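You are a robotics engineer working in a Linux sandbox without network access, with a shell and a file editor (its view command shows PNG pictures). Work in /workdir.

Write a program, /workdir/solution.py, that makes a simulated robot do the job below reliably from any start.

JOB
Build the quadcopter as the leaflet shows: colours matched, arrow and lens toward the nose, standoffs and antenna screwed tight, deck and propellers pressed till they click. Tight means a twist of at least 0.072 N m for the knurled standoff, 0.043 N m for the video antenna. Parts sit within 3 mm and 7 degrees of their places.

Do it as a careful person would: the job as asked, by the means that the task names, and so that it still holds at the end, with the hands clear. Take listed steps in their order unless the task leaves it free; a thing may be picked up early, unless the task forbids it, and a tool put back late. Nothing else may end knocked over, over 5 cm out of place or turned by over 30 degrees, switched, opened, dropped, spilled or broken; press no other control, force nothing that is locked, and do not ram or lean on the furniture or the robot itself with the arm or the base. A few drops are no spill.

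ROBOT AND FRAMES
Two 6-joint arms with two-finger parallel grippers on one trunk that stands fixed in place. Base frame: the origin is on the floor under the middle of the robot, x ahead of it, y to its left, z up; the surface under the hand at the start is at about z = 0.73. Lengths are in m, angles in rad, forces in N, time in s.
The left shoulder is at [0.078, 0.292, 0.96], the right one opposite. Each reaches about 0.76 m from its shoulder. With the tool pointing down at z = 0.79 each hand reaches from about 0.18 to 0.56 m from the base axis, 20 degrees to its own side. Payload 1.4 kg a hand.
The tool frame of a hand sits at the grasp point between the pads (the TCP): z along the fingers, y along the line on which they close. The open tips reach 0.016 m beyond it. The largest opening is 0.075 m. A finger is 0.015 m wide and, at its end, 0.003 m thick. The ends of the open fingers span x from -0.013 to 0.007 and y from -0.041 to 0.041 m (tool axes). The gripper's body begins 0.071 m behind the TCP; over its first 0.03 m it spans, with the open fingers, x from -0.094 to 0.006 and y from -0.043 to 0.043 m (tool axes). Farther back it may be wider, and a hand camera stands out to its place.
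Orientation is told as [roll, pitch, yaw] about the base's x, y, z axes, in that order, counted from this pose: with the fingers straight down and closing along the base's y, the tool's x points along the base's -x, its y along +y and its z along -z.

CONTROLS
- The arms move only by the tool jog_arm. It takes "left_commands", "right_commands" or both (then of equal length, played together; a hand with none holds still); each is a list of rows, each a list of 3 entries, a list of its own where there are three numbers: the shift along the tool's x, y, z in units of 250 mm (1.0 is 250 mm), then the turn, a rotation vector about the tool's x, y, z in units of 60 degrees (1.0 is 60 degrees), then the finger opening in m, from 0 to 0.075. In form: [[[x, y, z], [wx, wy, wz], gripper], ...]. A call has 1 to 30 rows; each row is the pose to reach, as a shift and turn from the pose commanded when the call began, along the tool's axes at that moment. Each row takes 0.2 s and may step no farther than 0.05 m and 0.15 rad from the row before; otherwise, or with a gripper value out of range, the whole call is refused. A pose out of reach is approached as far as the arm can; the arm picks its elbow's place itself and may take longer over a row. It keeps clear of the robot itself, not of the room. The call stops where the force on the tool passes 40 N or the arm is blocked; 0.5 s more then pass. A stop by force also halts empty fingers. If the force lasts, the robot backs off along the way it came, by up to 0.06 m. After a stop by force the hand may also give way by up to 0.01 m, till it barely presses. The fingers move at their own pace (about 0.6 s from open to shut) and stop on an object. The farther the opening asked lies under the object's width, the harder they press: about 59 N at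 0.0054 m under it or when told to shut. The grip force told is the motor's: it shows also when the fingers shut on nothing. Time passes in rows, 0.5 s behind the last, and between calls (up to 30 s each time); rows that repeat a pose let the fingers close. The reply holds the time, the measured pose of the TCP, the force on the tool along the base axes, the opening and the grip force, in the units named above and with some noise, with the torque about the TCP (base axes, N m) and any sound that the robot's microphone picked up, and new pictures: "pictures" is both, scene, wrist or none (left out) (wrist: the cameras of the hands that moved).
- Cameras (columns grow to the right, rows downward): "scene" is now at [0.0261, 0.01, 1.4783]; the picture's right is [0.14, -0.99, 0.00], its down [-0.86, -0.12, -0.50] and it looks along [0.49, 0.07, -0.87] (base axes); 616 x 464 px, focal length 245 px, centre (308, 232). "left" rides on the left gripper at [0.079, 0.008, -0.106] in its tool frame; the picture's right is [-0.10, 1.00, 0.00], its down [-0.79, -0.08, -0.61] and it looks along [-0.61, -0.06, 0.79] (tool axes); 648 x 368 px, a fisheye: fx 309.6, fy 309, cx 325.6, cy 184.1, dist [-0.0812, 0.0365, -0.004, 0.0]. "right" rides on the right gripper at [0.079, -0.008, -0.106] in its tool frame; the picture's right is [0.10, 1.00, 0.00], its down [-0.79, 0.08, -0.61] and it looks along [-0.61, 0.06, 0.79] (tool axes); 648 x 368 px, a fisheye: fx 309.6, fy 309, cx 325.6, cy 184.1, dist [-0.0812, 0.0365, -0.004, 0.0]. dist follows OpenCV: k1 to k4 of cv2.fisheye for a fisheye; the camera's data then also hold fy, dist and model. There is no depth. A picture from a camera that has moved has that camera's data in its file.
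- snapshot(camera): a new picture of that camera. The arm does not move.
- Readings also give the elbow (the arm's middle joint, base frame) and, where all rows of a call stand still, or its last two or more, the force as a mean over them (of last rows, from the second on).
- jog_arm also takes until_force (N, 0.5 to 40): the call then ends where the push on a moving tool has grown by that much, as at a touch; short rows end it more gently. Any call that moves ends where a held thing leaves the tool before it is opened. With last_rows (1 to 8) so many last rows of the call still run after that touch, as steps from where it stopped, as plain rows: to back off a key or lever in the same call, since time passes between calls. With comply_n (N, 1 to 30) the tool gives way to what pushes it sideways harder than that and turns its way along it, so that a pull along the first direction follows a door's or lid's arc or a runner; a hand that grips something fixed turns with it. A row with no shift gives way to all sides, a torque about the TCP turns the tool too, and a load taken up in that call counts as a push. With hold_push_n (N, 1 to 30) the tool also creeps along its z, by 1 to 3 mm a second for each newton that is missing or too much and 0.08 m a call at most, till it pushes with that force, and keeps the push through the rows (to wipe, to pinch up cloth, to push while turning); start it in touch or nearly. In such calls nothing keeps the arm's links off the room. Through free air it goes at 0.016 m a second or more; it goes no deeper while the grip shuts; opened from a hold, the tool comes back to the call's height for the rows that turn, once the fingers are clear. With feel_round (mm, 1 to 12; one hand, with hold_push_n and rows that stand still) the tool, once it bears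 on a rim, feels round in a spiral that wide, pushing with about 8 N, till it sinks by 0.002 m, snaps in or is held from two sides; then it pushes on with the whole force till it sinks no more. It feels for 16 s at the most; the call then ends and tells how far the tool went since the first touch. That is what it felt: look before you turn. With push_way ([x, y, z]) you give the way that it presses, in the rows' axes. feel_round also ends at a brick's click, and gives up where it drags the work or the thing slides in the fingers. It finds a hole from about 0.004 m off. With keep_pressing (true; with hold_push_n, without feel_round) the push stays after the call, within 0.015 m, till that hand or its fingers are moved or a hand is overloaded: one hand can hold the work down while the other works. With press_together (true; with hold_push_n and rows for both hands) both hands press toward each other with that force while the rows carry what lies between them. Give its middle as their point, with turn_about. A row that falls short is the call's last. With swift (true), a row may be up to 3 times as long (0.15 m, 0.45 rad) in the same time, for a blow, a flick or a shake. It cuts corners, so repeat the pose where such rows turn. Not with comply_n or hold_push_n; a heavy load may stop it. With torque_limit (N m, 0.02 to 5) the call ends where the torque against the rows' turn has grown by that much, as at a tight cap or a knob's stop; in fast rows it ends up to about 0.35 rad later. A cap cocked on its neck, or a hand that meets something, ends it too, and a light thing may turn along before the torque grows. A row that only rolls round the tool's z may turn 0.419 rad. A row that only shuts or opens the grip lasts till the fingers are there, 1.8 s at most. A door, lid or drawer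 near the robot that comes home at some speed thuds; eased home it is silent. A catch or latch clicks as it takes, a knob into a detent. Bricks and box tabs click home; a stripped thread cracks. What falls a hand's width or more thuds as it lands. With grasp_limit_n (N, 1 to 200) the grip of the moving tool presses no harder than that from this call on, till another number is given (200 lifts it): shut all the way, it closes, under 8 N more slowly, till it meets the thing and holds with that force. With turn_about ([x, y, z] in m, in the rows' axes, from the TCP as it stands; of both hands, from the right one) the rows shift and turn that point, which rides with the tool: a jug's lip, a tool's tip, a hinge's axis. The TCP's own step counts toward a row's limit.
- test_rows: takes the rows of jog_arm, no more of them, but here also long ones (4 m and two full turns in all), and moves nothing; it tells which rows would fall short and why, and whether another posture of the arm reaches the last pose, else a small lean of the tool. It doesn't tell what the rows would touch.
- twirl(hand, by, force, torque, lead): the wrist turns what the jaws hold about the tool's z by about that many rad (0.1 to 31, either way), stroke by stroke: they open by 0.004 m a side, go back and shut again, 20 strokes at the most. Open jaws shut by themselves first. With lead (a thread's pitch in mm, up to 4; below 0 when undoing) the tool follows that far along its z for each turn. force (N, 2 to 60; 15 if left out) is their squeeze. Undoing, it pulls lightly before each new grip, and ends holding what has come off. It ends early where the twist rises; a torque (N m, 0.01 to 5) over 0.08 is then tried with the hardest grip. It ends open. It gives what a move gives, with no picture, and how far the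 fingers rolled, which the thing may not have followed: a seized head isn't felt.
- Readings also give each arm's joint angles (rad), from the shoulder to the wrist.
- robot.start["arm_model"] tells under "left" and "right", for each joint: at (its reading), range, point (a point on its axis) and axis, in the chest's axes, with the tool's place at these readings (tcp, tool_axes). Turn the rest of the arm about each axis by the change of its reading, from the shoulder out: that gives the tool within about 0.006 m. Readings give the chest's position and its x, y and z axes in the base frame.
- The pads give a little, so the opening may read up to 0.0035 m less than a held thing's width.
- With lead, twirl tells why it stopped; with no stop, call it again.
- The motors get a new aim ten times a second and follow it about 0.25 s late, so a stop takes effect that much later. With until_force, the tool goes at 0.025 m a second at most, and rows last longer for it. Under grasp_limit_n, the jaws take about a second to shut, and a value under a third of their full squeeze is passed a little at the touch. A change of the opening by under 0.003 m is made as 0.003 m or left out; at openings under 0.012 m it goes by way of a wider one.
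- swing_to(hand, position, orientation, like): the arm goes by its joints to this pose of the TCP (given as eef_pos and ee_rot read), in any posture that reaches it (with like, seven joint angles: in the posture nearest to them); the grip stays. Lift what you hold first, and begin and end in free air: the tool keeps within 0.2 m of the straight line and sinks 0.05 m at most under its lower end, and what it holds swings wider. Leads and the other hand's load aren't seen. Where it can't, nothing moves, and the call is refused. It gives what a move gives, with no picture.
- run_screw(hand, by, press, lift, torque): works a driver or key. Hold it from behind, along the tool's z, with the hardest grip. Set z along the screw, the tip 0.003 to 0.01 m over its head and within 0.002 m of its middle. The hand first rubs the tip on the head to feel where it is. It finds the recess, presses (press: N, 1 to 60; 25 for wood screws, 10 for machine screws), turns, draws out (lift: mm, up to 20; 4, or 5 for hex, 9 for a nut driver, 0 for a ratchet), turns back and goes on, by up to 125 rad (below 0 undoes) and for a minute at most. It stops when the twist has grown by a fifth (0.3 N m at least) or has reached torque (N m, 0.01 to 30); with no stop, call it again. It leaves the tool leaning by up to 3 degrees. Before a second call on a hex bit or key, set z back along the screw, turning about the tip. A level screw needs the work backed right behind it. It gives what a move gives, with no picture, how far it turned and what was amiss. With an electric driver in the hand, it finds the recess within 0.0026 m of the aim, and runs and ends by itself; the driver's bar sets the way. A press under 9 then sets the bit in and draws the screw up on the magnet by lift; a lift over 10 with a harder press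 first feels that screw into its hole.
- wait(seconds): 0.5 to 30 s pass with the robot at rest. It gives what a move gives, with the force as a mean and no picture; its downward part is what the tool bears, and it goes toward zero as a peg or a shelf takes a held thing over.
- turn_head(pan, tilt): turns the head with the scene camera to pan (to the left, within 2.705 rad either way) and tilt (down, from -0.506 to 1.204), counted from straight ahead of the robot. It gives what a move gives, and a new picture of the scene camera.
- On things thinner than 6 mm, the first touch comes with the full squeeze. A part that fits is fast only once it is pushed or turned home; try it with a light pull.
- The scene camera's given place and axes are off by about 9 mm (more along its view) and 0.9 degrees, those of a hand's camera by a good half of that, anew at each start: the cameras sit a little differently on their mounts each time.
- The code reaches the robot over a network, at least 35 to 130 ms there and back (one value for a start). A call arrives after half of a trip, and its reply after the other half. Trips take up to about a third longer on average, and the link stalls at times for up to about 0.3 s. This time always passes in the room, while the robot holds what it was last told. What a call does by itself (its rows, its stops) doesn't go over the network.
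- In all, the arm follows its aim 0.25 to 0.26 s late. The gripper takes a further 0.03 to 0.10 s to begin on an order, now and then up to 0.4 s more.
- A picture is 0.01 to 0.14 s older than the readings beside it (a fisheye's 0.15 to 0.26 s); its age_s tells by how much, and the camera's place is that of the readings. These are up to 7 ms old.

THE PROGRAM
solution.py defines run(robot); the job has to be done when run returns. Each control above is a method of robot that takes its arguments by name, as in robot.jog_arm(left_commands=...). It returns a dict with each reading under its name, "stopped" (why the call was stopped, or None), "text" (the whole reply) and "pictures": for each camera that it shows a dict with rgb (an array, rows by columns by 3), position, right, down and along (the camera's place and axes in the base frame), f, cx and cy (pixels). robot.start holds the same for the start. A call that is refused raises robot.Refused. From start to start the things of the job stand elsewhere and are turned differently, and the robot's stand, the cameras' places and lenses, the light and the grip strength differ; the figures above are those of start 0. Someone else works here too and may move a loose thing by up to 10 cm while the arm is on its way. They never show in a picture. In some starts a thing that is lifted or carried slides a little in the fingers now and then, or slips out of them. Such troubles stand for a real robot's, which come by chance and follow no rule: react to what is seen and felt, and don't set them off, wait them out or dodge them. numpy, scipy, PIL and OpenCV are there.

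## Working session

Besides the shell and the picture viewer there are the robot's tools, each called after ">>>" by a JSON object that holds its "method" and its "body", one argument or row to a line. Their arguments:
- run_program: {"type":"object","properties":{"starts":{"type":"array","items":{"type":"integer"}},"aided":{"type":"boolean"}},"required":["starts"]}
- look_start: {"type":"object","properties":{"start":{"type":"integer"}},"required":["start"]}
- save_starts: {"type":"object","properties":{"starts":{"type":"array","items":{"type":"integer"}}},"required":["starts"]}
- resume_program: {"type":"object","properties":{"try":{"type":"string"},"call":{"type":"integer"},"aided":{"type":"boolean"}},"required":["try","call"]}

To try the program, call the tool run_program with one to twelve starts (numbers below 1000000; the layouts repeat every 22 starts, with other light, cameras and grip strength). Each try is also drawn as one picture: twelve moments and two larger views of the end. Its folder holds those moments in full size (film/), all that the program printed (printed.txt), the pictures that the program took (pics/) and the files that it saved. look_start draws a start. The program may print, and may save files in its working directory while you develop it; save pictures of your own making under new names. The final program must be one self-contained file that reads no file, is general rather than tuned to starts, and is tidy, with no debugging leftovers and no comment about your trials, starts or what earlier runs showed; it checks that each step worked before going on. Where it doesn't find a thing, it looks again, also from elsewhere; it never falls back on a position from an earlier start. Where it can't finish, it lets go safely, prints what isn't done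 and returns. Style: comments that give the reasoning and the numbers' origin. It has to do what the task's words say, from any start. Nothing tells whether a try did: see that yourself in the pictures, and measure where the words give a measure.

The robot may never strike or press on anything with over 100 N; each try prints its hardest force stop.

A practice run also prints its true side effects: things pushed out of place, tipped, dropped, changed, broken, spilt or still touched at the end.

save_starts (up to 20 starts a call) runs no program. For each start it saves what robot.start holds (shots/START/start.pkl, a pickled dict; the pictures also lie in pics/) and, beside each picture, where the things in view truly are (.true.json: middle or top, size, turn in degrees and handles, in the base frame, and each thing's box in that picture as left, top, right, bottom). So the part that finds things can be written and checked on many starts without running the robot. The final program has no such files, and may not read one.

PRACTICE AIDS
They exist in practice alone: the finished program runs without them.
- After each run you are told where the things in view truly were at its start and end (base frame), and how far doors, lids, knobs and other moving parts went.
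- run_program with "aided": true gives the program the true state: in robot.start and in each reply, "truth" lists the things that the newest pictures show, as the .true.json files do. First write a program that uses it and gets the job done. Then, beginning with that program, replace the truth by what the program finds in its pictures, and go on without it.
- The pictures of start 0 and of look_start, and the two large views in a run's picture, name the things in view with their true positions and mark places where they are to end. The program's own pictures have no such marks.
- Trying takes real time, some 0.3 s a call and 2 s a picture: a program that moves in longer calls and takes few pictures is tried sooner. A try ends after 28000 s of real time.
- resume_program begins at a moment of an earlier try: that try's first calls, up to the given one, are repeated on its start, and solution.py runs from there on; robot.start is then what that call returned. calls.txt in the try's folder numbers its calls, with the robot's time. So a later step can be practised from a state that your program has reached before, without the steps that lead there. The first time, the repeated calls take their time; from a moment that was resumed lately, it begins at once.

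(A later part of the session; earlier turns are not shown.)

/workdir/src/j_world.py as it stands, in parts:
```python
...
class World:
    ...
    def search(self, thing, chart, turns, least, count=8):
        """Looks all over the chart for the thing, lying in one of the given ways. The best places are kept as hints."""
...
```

>>> {"method": "run_program", "body": {
  "starts": [200,201,211,213,214]
}}

```text
start 200: the program ran to its end; ended at 2424 s after 1309 calls; force stops 0; side effects: none; picture: runs/027_start200/film.png
truly, at the start (base frame, m): quadcopter frame middle [0.354, -0.122, 0.745], turned -84.0 degrees; red motor arm middle [0.342, -0.018, 0.748], turned -176.0 degrees; blue motor arm middle [0.289, 0.095, 0.748], turned -68.0 degrees; red motor arm middle [0.21, 0.082, 0.748], turned 87.0 degrees; blue motor arm middle [0.622, 0.341, 0.748], turned -180.0 degrees; arm clamp plate middle [0.339, -0.319, 0.754], turned 8.0 degrees; green power board middle [0.188, -0.117, 0.734], turned 147.0 degrees; flight controller middle [0.325, -0.336, 0.736], turned -121.0 degrees; nose camera middle [0.474, -0.134, 0.741], turned -143.0 degrees; radio receiver middle [0.233, -0.237, 0.739], turned 90.0 degrees; small flight battery middle [0.481, -0.346, 0.743], turned -78.0 degrees; red propeller middle [0.204, 0.258, 0.739], turned 80.0 degrees; blue propeller middle [0.279, 0.442, 0.739], turned 175.0 degrees; red propeller middle [0.332, 0.374, 0.739], turned -165.0 degrees; blue propeller middle [0.426, 0.276, 0.739], turned -29.0 degrees; knurled standoff middle [0.561, -0.346, 0.736], turned 0.0 degrees
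truly, at the end (base frame, m): quadcopter frame middle [0.403, 0.055, 0.746], turned -2.0 degrees; red motor arm middle [0.348, 0.008, 0.754], turned -136.0 degrees; blue motor arm middle [0.456, 0.005, 0.754], turned -46.0 degrees; red motor arm middle [0.459, 0.113, 0.754], turned 44.0 degrees; blue motor arm middle [0.351, 0.116, 0.754], turned 134.0 degrees; arm clamp plate middle [0.404, 0.06, 0.764], turned -3.0 degrees; green power board middle [0.404, 0.06, 0.758], turned 177.0 degrees; flight controller middle [0.404, 0.061, 0.769], turned -3.0 degrees; nose camera middle [0.407, 0.127, 0.757], turned -2.0 degrees; radio receiver middle [0.401, 0.007, 0.755], turned 178.0 degrees; small flight battery middle [0.403, 0.06, 0.801], turned -2.0 degrees; red propeller middle [0.496, 0.148, 0.779], turned -137.0 degrees; blue propeller middle [0.492, -0.032, 0.779], turned -48.0 degrees; red propeller middle [0.311, -0.027, 0.779], turned -136.0 degrees; blue propeller middle [0.316, 0.152, 0.779], turned -46.0 degrees; knurled standoff middle [0.381, 0.085, 0.772], turned -75.0 degrees
Trying again: a pose was out of reach
Trying again: the nose camera doesn't sit right
The quadcopter is built.

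start 201: the program ran to its end; ended at 2443 s after 1312 calls; force stops 0; side effects: none; picture: runs/027_start201/film.png
truly, at the start (base frame, m): quadcopter frame middle [0.324, -0.033, 0.745], turned 13.0 degrees; red motor arm middle [0.393, 0.335, 0.748], turned 148.0 degrees; blue motor arm middle [0.441, 0.477, 0.748], turned -20.0 degrees; red motor arm middle [0.309, 0.145, 0.748], turned -106.0 degrees; blue motor arm middle [0.684, 0.314, 0.748], turned 125.0 degrees; arm clamp plate middle [0.446, -0.137, 0.745], turned -74.0 degrees; green power board middle [0.628, -0.028, 0.734], turned 53.0 degrees; flight controller middle [0.533, 0.096, 0.736], turned -159.0 degrees; nose camera middle [0.635, -0.173, 0.741], turned 69.0 degrees; radio receiver middle [0.771, -0.391, 0.739], turned -28.0 degrees; small flight battery middle [0.541, -0.062, 0.743], turned 125.0 degrees; red propeller middle [0.517, 0.341, 0.739], turned -116.0 degrees; blue propeller middle [0.436, 0.12, 0.739], turned -115.0 degrees; red propeller middle [0.57, 0.192, 0.739], turned -173.0 degrees; blue propeller middle [0.658, 0.429, 0.739], turned 25.0 degrees; knurled standoff middle [0.367, -0.336, 0.736], turned -147.0 degrees
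truly, at the end (base frame, m): quadcopter frame middle [0.357, -0.048, 0.746], turned -91.0 degrees; red motor arm middle [0.414, -0.103, 0.754], turned -46.0 degrees; blue motor arm middle [0.307, -0.102, 0.754], turned -135.0 degrees; red motor arm middle [0.308, 0.006, 0.754], turned 136.0 degrees; blue motor arm middle [0.416, 0.006, 0.754], turned 45.0 degrees; arm clamp plate middle [0.362, -0.049, 0.764], turned 179.0 degrees; green power board middle [0.362, -0.049, 0.758], turned 89.0 degrees; flight controller middle [0.362, -0.048, 0.769], turned -91.0 degrees; nose camera middle [0.428, -0.048, 0.757], turned -91.0 degrees; radio receiver middle [0.308, -0.048, 0.755], turned 90.0 degrees; small flight battery middle [0.361, -0.048, 0.801], turned 89.0 degrees; red propeller middle [0.449, -0.14, 0.779], turned 134.0 degrees; blue propeller middle [0.451, 0.042, 0.779], turned 45.0 degrees; red propeller middle [0.271, 0.041, 0.779], turned 136.0 degrees; blue propeller middle [0.272, -0.137, 0.779], turned -135.0 degrees; knurled standoff middle [0.385, -0.072, 0.772], turned -96.0 degrees
Trying again: the standoff doesn't sit right
Trying again: the power board isn't where it was
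Trying again: the receiver isn't where it was
The quadcopter is built.

start 211: the program ran to its end; ended at 3434 s after 1762 calls; force stops 0; side effects: none; picture: runs/027_start211/film.png
truly, at the start (base frame, m): quadcopter frame middle [0.414, 0.174, 0.745], turned -171.0 degrees; red motor arm middle [0.297, 0.262, 0.748], turned 58.0 degrees; blue motor arm middle [0.343, 0.402, 0.748], turned 27.0 degrees; red motor arm middle [0.481, 0.359, 0.754], turned 99.0 degrees; blue motor arm middle [0.561, 0.187, 0.748], turned 49.0 degrees; arm clamp plate middle [0.374, -0.073, 0.745], turned -23.0 degrees; green power board middle [0.417, 0.026, 0.734], turned -81.0 degrees; flight controller middle [0.337, 0.025, 0.736], turned 65.0 degrees; nose camera middle [0.294, -0.034, 0.741], turned 51.0 degrees; radio receiver middle [0.468, 0.026, 0.739], turned -155.0 degrees; small flight battery middle [0.675, -0.3, 0.743], turned -18.0 degrees; red propeller middle [0.436, 0.534, 0.739], turned 171.0 degrees; blue propeller middle [0.723, 0.313, 0.739], turned 175.0 degrees; red propeller middle [0.298, 0.52, 0.739], turned -37.0 degrees; blue propeller middle [0.561, 0.484, 0.739], turned -5.0 degrees; knurled standoff middle [0.489, -0.253, 0.736], turned -110.0 degrees
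truly, at the end (base frame, m): quadcopter frame middle [0.43, 0.166, 0.746], turned -9.0 degrees; red motor arm middle [0.369, 0.126, 0.754], turned -143.0 degrees; blue motor arm middle [0.383, 0.26, 0.754], turned 116.0 degrees; red motor arm middle [0.493, 0.216, 0.754], turned 36.0 degrees; blue motor arm middle [0.475, 0.109, 0.754], turned -54.0 degrees; arm clamp plate middle [0.431, 0.171, 0.764], turned 80.0 degrees; green power board middle [0.43, 0.171, 0.758], turned -10.0 degrees; flight controller middle [0.431, 0.171, 0.769], turned -10.0 degrees; nose camera middle [0.442, 0.237, 0.756], turned -10.0 degrees; radio receiver middle [0.421, 0.118, 0.755], turned 171.0 degrees; small flight battery middle [0.43, 0.171, 0.801], turned -10.0 degrees; red propeller middle [0.328, 0.096, 0.779], turned -144.0 degrees; blue propeller middle [0.344, 0.278, 0.739], turned 122.0 degrees; red propeller middle [0.534, 0.245, 0.779], turned -144.0 degrees; blue propeller middle [0.561, 0.484, 0.739], turned -5.0 degrees; knurled standoff middle [0.45, 0.143, 0.772], turned -53.0 degrees
Trying again: the frame has slipped out
Trying again: the clamp plate doesn't go on
Trying again: the clamp plate doesn't go on
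Trying again: the clamp plate doesn't go on
Trying again: the clamp plate doesn't go on
Trying again: the clamp plate doesn't go on
Trying again: the standoff doesn't get down to the table
Trying again: the fingers missed the standoff
Trying again: the standoff doesn't sit right
Trying again: the standoff isn't where it was
Trying again: a finger met something at the standoff
Trying again: the battery doesn't sit right
Trying again: the blue propeller isn't where it was
Trying again: no grip fits the blue propeller
Trying again: no grip fits the blue propeller
Trying again: no grip fits the blue propeller
Trying again: no grip fits the blue propeller
Trying again: no grip fits the blue propeller
Trying again: no grip fits the blue propeller
Trying again: no grip fits the blue propeller
Trying again: no grip fits the blue propeller
Trying again: no grip fits the blue propeller
Trying again: no grip fits the blue propeller
Trying again: no grip fits the blue propeller
Trying again: no grip fits the blue propeller
Trying again: no grip fits the blue propeller
Trying again: no grip fits the blue propeller
Trying again: no grip fits the blue propeller
Not done: blue propeller

start 213: the program ran to its end; ended at 1975 s after 1041 calls; force stops 0; side effects: none; picture: runs/027_start213/film.png
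truly, at the start (base frame, m): quadcopter frame middle [0.522, -0.003, 0.745], turned 81.0 degrees; red motor arm middle [0.319, -0.091, 0.748], turned 149.0 degrees; blue motor arm middle [0.495, 0.204, 0.754], turned 90.0 degrees; red motor arm middle [0.323, 0.231, 0.748], turned 42.0 degrees; blue motor arm middle [0.667, 0.206, 0.748], turned 3.0 degrees; arm clamp plate middle [0.377, -0.338, 0.752], turned 103.0 degrees; green power board middle [0.39, -0.355, 0.734], turned -90.0 degrees; flight controller middle [0.587, -0.173, 0.736], turned 116.0 degrees; nose camera middle [0.298, -0.205, 0.741], turned 58.0 degrees; radio receiver middle [0.657, -0.386, 0.739], turned -136.0 degrees; small flight battery middle [0.555, -0.401, 0.743], turned -27.0 degrees; red propeller middle [0.36, 0.331, 0.739], turned 16.0 degrees; blue propeller middle [0.377, 0.424, 0.739], turned 18.0 degrees; red propeller middle [0.525, 0.299, 0.739], turned -1.0 degrees; blue propeller middle [0.564, 0.36, 0.739], turned 15.0 degrees; knurled standoff middle [0.292, -0.505, 0.736], turned -82.0 degrees
truly, at the end (base frame, m): quadcopter frame middle [0.379, 0.013, 0.746], turned -179.0 degrees; red motor arm middle [0.327, -0.048, 0.754], turned -133.0 degrees; blue motor arm middle [0.434, -0.044, 0.754], turned -43.0 degrees; red motor arm middle [0.431, 0.064, 0.754], turned 47.0 degrees; blue motor arm middle [0.323, 0.061, 0.754], turned 136.0 degrees; arm clamp plate middle [0.378, 0.008, 0.764], turned -179.0 degrees; green power board middle [0.378, 0.008, 0.758], turned 1.0 degrees; flight controller middle [0.378, 0.009, 0.769], turned -179.0 degrees; nose camera middle [0.38, -0.058, 0.757], turned -179.0 degrees; radio receiver middle [0.377, 0.063, 0.755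], turned -178.0 degrees; small flight battery middle [0.378, 0.009, 0.801], turned 1.0 degrees; red propeller middle [0.292, -0.085, 0.779], turned 47.0 degrees; blue propeller middle [0.471, -0.079, 0.779], turned 136.0 degrees; red propeller middle [0.466, 0.101, 0.779], turned 47.0 degrees; blue propeller middle [0.287, 0.096, 0.779], turned -44.0 degrees; knurled standoff middle [0.403, -0.015, 0.772], turned -177.0 degrees
Trying again: a finger met something at the standoff
The quadcopter is built.

start 214: the program ran to its end; ended at 2235 s after 1211 calls; force stops 0; side effects: none; picture: runs/027_start214/film.png
truly, at the start (base frame, m): quadcopter frame middle [0.294, -0.031, 0.745], turned 10.0 degrees; red motor arm middle [0.563, 0.127, 0.748], turned 88.0 degrees; blue motor arm middle [0.259, 0.289, 0.748], turned 103.0 degrees; red motor arm middle [0.352, 0.151, 0.748], turned -17.0 degrees; blue motor arm middle [0.4, 0.332, 0.748], turned -6.0 degrees; arm clamp plate middle [0.256, -0.396, 0.75], turned -32.0 degrees; green power board middle [0.381, 0.007, 0.734], turned 119.0 degrees; flight controller middle [0.289, -0.368, 0.736], turned -87.0 degrees; nose camera middle [0.655, -0.434, 0.741], turned -81.0 degrees; radio receiver middle [0.298, -0.24, 0.739], turned -9.0 degrees; small flight battery middle [0.504, 0.009, 0.743], turned 33.0 degrees; red propeller middle [0.703, 0.418, 0.739], turned 17.0 degrees; blue propeller middle [0.355, 0.472, 0.739], turned -14.0 degrees; red propeller middle [0.54, 0.416, 0.739], turned 0.0 degrees; blue propeller middle [0.631, 0.276, 0.739], turned 126.0 degrees; knurled standoff middle [0.597, -0.363, 0.736], turned -17.0 degrees
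truly, at the end (base frame, m): quadcopter frame middle [0.375, 0.012, 0.746], turned -2.0 degrees; red motor arm middle [0.321, -0.036, 0.754], turned -136.0 degrees; blue motor arm middle [0.323, 0.072, 0.754], turned 134.0 degrees; red motor arm middle [0.431, 0.07, 0.754], turned 44.0 degrees; blue motor arm middle [0.429, -0.038, 0.754], turned -46.0 degrees; arm clamp plate middle [0.376, 0.018, 0.764], turned -92.0 degrees; green power board middle [0.375, 0.017, 0.758], turned 178.0 degrees; flight controller middle [0.376, 0.017, 0.769], turned -2.0 degrees; nose camera middle [0.378, 0.084, 0.757], turned -2.0 degrees; radio receiver middle [0.374, -0.036, 0.755], turned -2.0 degrees; small flight battery middle [0.376, 0.017, 0.801], turned -1.0 degrees; red propeller middle [0.284, -0.071, 0.779], turned 45.0 degrees; blue propeller middle [0.288, 0.109, 0.779], turned -46.0 degrees; red propeller middle [0.468, 0.105, 0.779], turned -136.0 degrees; blue propeller middle [0.464, -0.075, 0.779], turned 132.0 degrees; knurled standoff middle [0.351, -0.006, 0.772], turned -99.0 degrees
Trying again: the standoff isn't where it was
The quadcopter is built.
```

View /workdir/runs/027_start211/film.png

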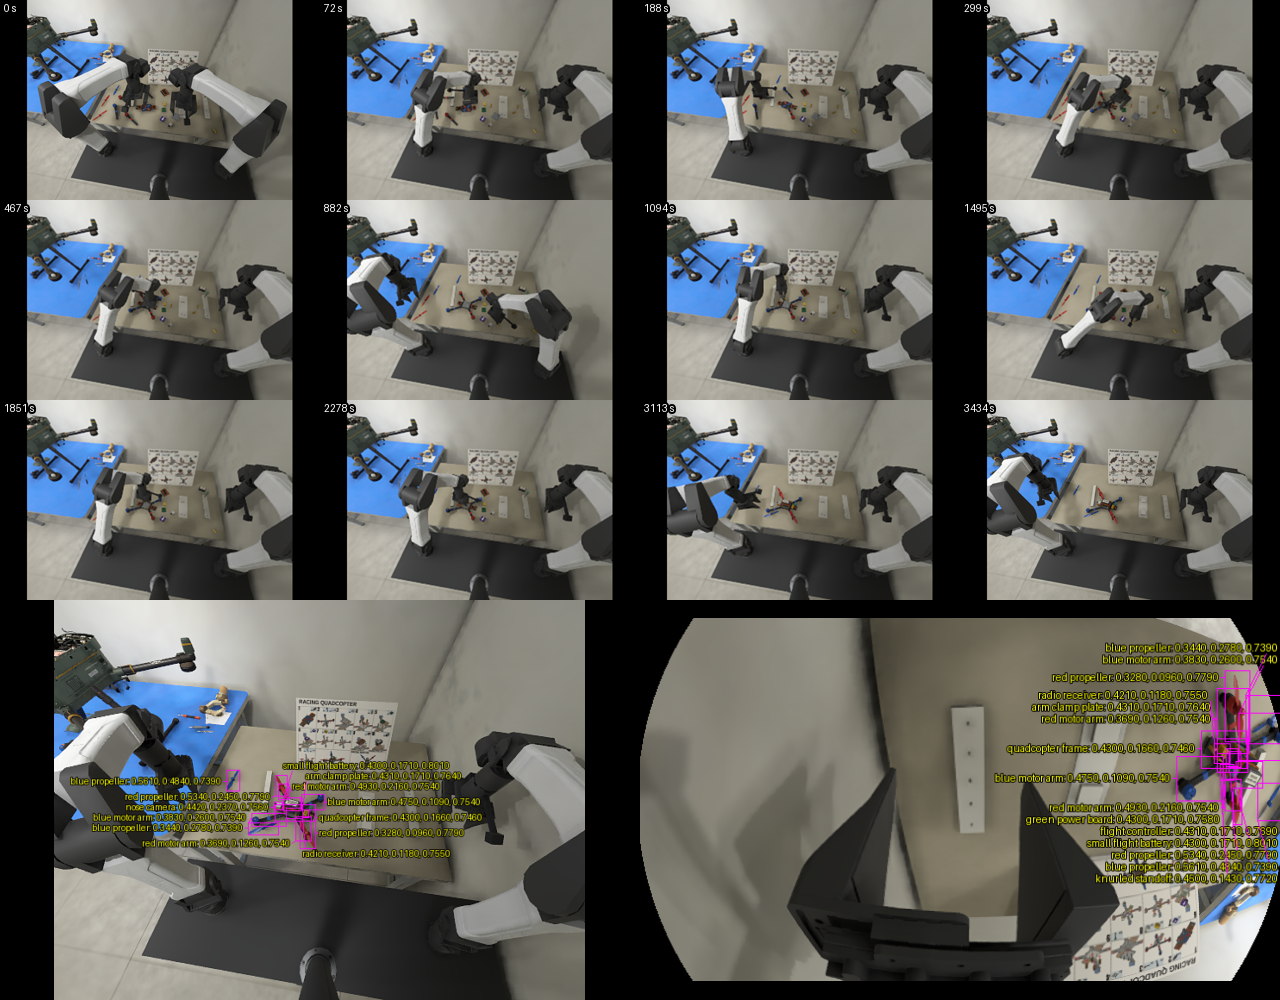

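```bash
cd /workdir; ls runs/027_start211 | head; ls runs/027_start211/pics | wc -l; ls runs/027_start211/pics | head -5; ls runs/027_start211/film; head -5 runs/027_start211/calls.txt | cut -c1-300; cat runs/027_start211/printed.txt | head -20; ls -la --time-style=full-iso runs/027_start2*/film.png; ls -lad --time-style=full-iso runs/027*
```

```text
calls.txt
film
film.png
pics
printed.txt
solution.py
548
000_left.json
000_left.png
000_right.json
000_right.png
000_scene.json
00_0s.png
01_72s.png
02_188s.png
03_299s.png
04_467s.png
05_882s.png
06_1094s.png
07_1495s.png
08_1851s.png
09_2278s.png
10_3113s.png
11_3434s.png
1 1.5 s jog_arm
2 2.7 s wait
3 3.8 s wait
4 4.0 s snapshot
5 4.1 s snapshot
Trying again: the frame has slipped out
Trying again: the clamp plate doesn't go on
Trying again: the clamp plate doesn't go on
Trying again: the clamp plate doesn't go on
Trying again: the clamp plate doesn't go on
Trying again: the clamp plate doesn't go on
Trying again: the standoff doesn't get down to the table
Trying again: the fingers missed the standoff
Trying again: the standoff doesn't sit right
Trying again: the standoff isn't where it was
Trying again: a finger met something at the standoff
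Trying again: the battery doesn't sit right
Trying again: the blue propeller isn't where it was
Trying again: no grip fits the blue propeller
Trying again: no grip fits the blue propeller
Trying again: no grip fits the blue propeller
Trying again: no grip fits the blue propeller
Trying again: no grip fits the blue propeller
Trying again: no grip fits the blue propeller
Trying again: no grip fits the blue propeller
-rw-r--r-- 1 agent agent 1355604 1970-01-01 00:00:00.000000000 +0000 runs/027_start200/film.png
-rw-r--r-- 1 agent agent 1383425 1970-01-01 00:00:00.000000000 +0000 runs/027_start201/film.png
-rw-r--r-- 1 agent agent 1293842 1970-01-01 00:00:00.000000000 +0000 runs/027_start211/film.png
-rw-r--r-- 1 agent agent 1358781 1970-01-01 00:00:00.000000000 +0000 runs/027_start213/film.png
-rw-r--r-- 1 agent agent 1300552 1970-01-01 00:00:00.000000000 +0000 runs/027_start214/film.png
drwxr-xr-x 4 agent agent 4096 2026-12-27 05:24:12.891421921 +0000 runs/027_start200
drwxr-xr-x 4 agent agent 4096 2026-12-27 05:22:34.931421921 +0000 runs/027_start201
drwxr-xr-x 4 agent agent 4096 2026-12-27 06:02:30.739421921 +0000 runs/027_start211
drwxr-xr-x 4 agent agent 4096 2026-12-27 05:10:05.915421921 +0000 runs/027_start213
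drwxr-xr-x 4 agent agent 4096 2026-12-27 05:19:40.703421921 +0000 runs/027_start214
```

```bash
cd /workdir; ls runs/027_start211/pics | sed -n 6,14p; cat runs/027_start211/pics/020_*.json | head -c 900; echo; grep snapshot runs/027_start211/calls.txt | awk '{printf "%d:%s/%ds ", NR,$1,$2}' | fold -w 220 | head -12
```

```text
000_scene.png
004_left.json
004_left.png
005_right.json
005_right.png
009_left.json
009_left.png
010_right.json
010_right.png

1:4/4s 2:5/4s 3:8/7s 4:9/7s 5:12/10s 6:13/10s 7:16/13s 8:17/13s 9:20/17s 10:21/17s 11:24/21s 12:25/22s 13:28/26s 14:29/26s 15:32/29s 16:33/29s 17:37/63s 18:46/83s 19:49/96s 20:52/106s 21:54/114s 22:60/127s 23:68/136s 24:
71/142s 25:79/161s 26:87/170s 27:90/185s 28:99/199s 29:110/212s 30:113/218s 31:121/231s 32:132/244s 33:135/251s 34:143/265s 35:162/290s 36:166/304s 37:173/321s 38:182/332s 39:195/347s 40:208/362s 41:218/374s 42:228/386s 
43:233/397s 44:240/405s 45:242/409s 46:249/421s 47:257/431s 48:268/444s 49:279/457s 50:290/470s 51:301/482s 52:307/494s 53:314/502s 54:316/506s 55:323/517s 56:330/525s 57:340/537s 58:351/550s 59:361/562s 60:371/573s 61:3
77/583s 62:384/591s 63:386/598s 64:394/615s 65:403/625s 66:416/641s 67:427/654s 68:440/669s 69:450/680s 70:455/689s 71:463/698s 72:466/704s 73:474/717s 74:481/725s 75:493/739s 76:503/751s 77:515/765s 78:526/778s 79:531/7
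89s 80:539/798s 81:544/810s 82:552/824s 83:559/832s 84:577/854s 85:580/861s 86:588/873s 87:596/883s 88:601/899s 89:609/914s 90:616/929s 91:624/938s 92:628/951s 93:638/969s 94:641/983s 95:643/989s 96:647/1006s 97:653/1018
s 98:659/1025s 99:663/1040s 100:669/1053s 101:676/1061s 102:681/1079s 103:689/1093s 104:700/1107s 105:703/1113s 106:712/1134s 107:725/1170s 108:738/1206s 109:747/1232s 110:754/1242s 111:761/1250s 112:764/1256s 113:771/12
73s 114:779/1282s 115:784/1300s 116:792/1316s 117:803/1329s 118:805/1333s 119:812/1345s 120:820/1354s 121:822/1359s 122:825/1368s 123:828/1382s 124:832/1397s 125:838/1412s 126:848/1431s 127:855/1439s 128:859/1453s 129:86
5/1467s 130:873/1476s 131:877/1491s 132:885/1503s 133:894/1514s 134:902/1523s 135:905/1529s 136:914/1550s 137:927/1586s 138:940/1623s 139:951/1651s 140:958/1662s 141:967/1673s 142:970/1678s 143:977/1696s 144:985/1705s 14
5:990/1722s 146:998/1734s 147:1010/1748s 148:1013/1757s 149:1022/1778s 150:1036/1815s 151:1049/1851s 152:1060/1879s 153:1067/1892s 154:1074/1900s 155:1077/1905s 156:1083/1918s 157:1090/1926s 158:1094/1940s 159:1103/1954s
 160:1110/1962s 161:1118/1971s 162:1121/1979s 163:1129/1998s 164:1143/2036s 165:1155/2071s 166:1163/2088s 167:1166/2098s 168:1168/2104s 169:1171/2111s 170:1180/2126s 171:1188/2139s 172:1191/2149s 173:1193/2156s 174:1197/
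2166s 175:1205/2180s 176:1208/2190s 177:1210/2196s 178:1213/2202s 179:1222/2223s 180:1232/2239s 181:1242/2261s 182:1252/2278s 183:1261/2299s 184:1271/2314s 185:1281/2336s 186:1291/2356s 187:1297/2368s 188:1304/2377s 189:
1317/2394s 190:1321/2405s 191:1327/2417s 192:1338/2431s 193:1341/2441s 194:1349/2453s 195:1362/2468s 196:1365/2477s 197:1372/2489s 198:1380/2499s 199:1385/2515s 200:1393/2529s 201:1401/2539s 202:1406/2554s 203:1414/2568scat: 'runs/027_start211/pics/020_*.json': No such file or directory
```

```bash
cd /workdir; cat > e6.py <<'EOF'
import glob,cv2,sys,numpy as np,re
run=sys.argv[1];a,b,cols=map(int,sys.argv[2:5]);sc=float(sys.argv[5])
fs=sorted(glob.glob(f'runs/{run}/pics/*.png'),key=lambda f:int(re.search(r'/(\d+)_\w+\.png',f)[1]))
ims=[]
for f in fs:
    n=int(re.search(r'/(\d+)_\w+\.png',f)[1])
    if a<=n<=b:
        im=cv2.imread(f)[::-1,::-1];im=(255*(im/255.)**.7).astype(np.uint8)[:,84:564];im=cv2.resize(im,None,fx=sc,fy=sc,interpolation=cv2.INTER_AREA);cv2.putText(im,f.split('/')[-1][:-4],(3,14),0,.5,(0,255,255),1);ims.append(im)
ims+=[ims[0]*0]*(-len(ims)%cols);cv2.imwrite('v/a.png',np.vstack([np.hstack(ims[k:k+cols]) for k in range(0,len(ims),cols)]))
EOF
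./py e6.py 027_start211 88 270 4 0.8
```

```text
(no output)
```

View /workdir/v/a.png

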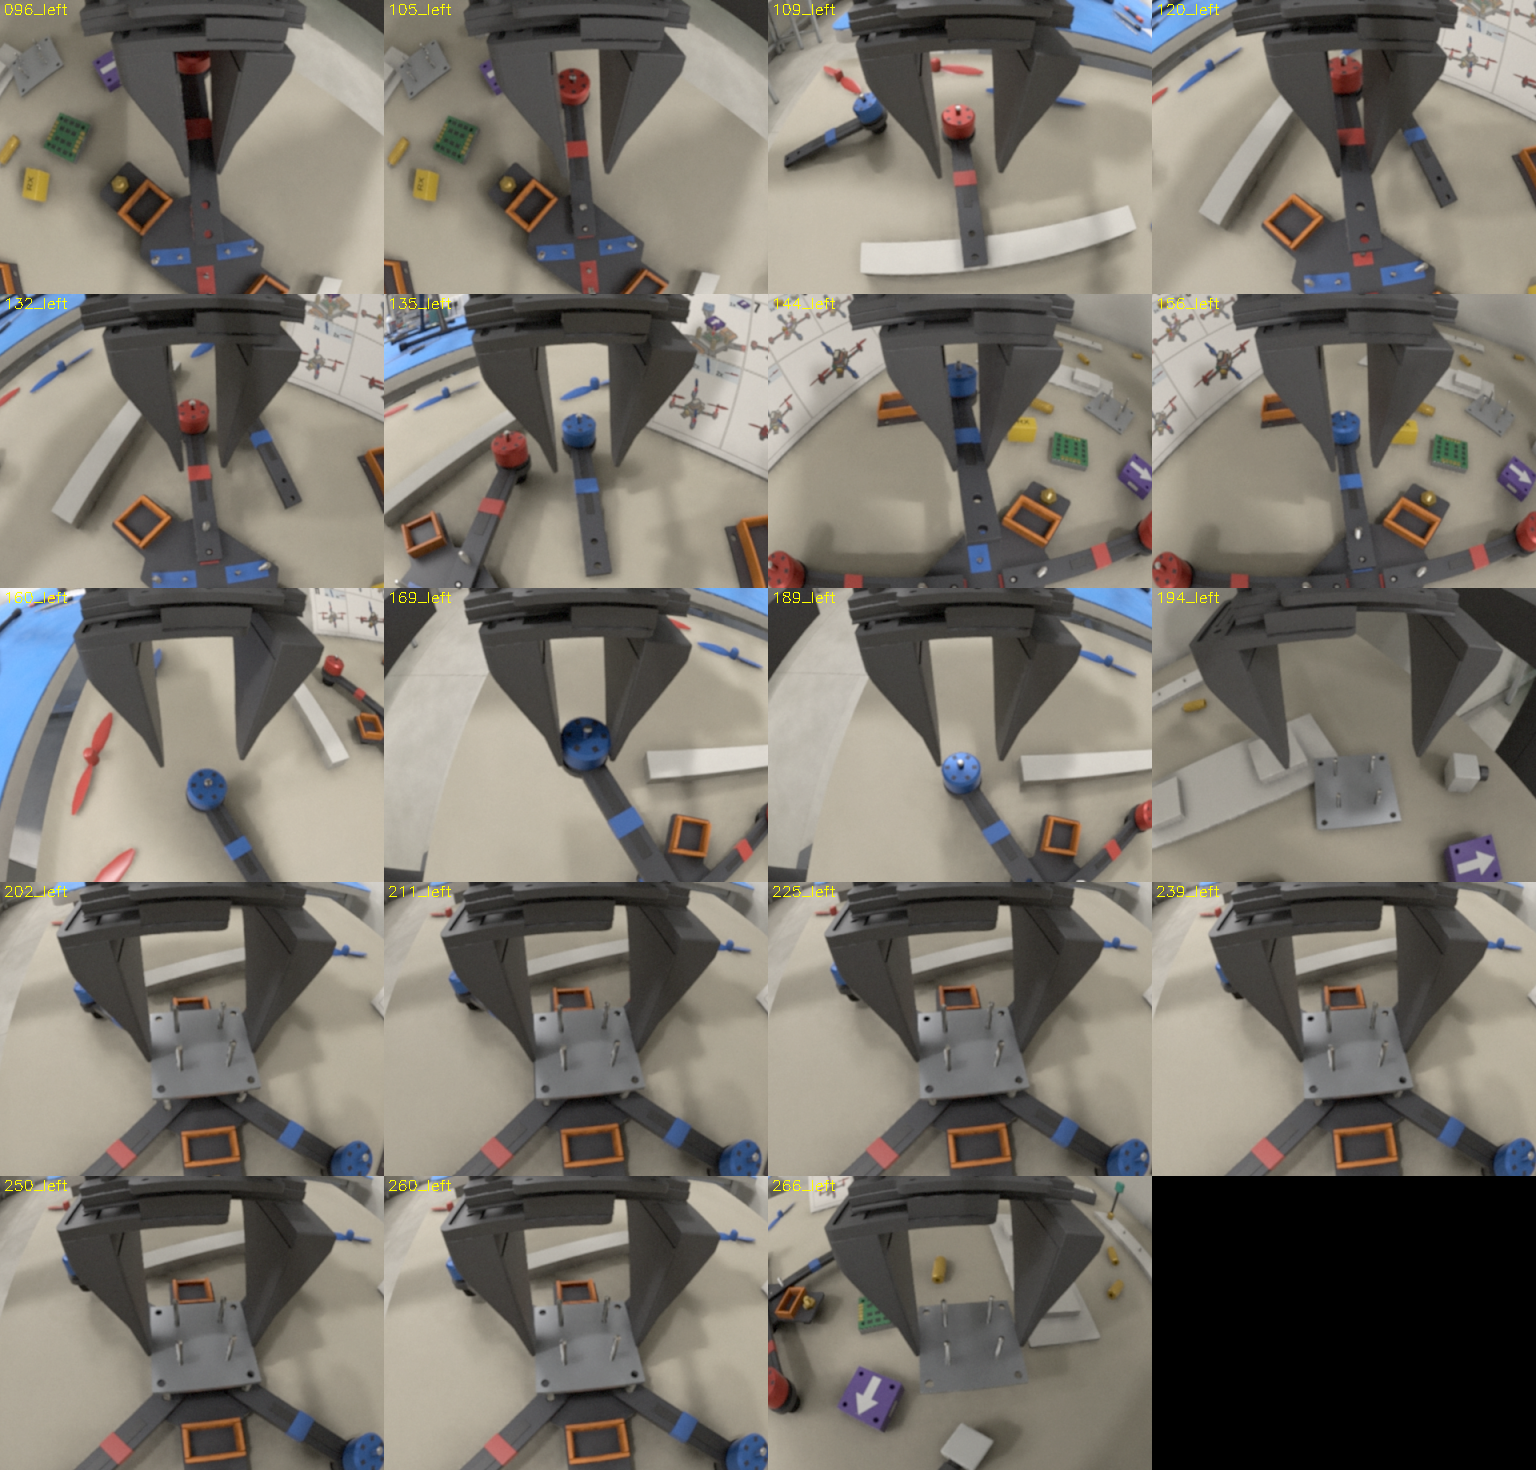

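```bash
cd /workdir; sed -n 160,192p runs/027_start211/calls.txt | tr '\n' ';'; ./py e6.py 027_start211 270 640 6 0.55; cp v/a.png v/b.png; ./py - <<'EOF'
import cv2,numpy as np
ims=[cv2.resize((255*(cv2.imread(f'runs/027_start211/pics/{n}_left.png')[::-1,::-1]/255.)**.7).astype(np.uint8),None,fx=1.2,fy=1.2) for n in (169,189,202,211)]
cv2.imwrite('v/a.png',np.vstack([np.hstack(ims[:2]),np.hstack(ims[2:])]))
EOF
```

```text
160 288.8 s jog_arm;161 289.9 s wait;162 290.1 s snapshot;163 298.6 s jog_arm;164 303.0 s jog_arm;165 304.2 s wait;166 304.3 s snapshot;167 305.9 s jog_arm;168 307.3 s jog_arm;169 308.9 s jog_arm;170 310.3 s jog_arm;171 317.3 s jog_arm;172 321.8 s jog_arm;173 321.9 s snapshot;174 323.4 s jog_arm;175 324.5 s jog_arm;176 326.1 s jog_arm;177 327.2 s jog_arm;178 328.2 s jog_arm;179 329.2 s jog_arm;180 331.1 s jog_arm;181 332.1 s jog_arm;182 332.3 s snapshot;183 333.6 s jog_arm;184 334.8 s jog_arm;185 336.7 s jog_arm;186 337.7 s jog_arm;187 338.8 s jog_arm;188 339.8 s jog_arm;189 341.5 s jog_arm;190 342.5 s jog_arm;191 343.6 s jog_arm;192 344.8 s jog_arm;
```

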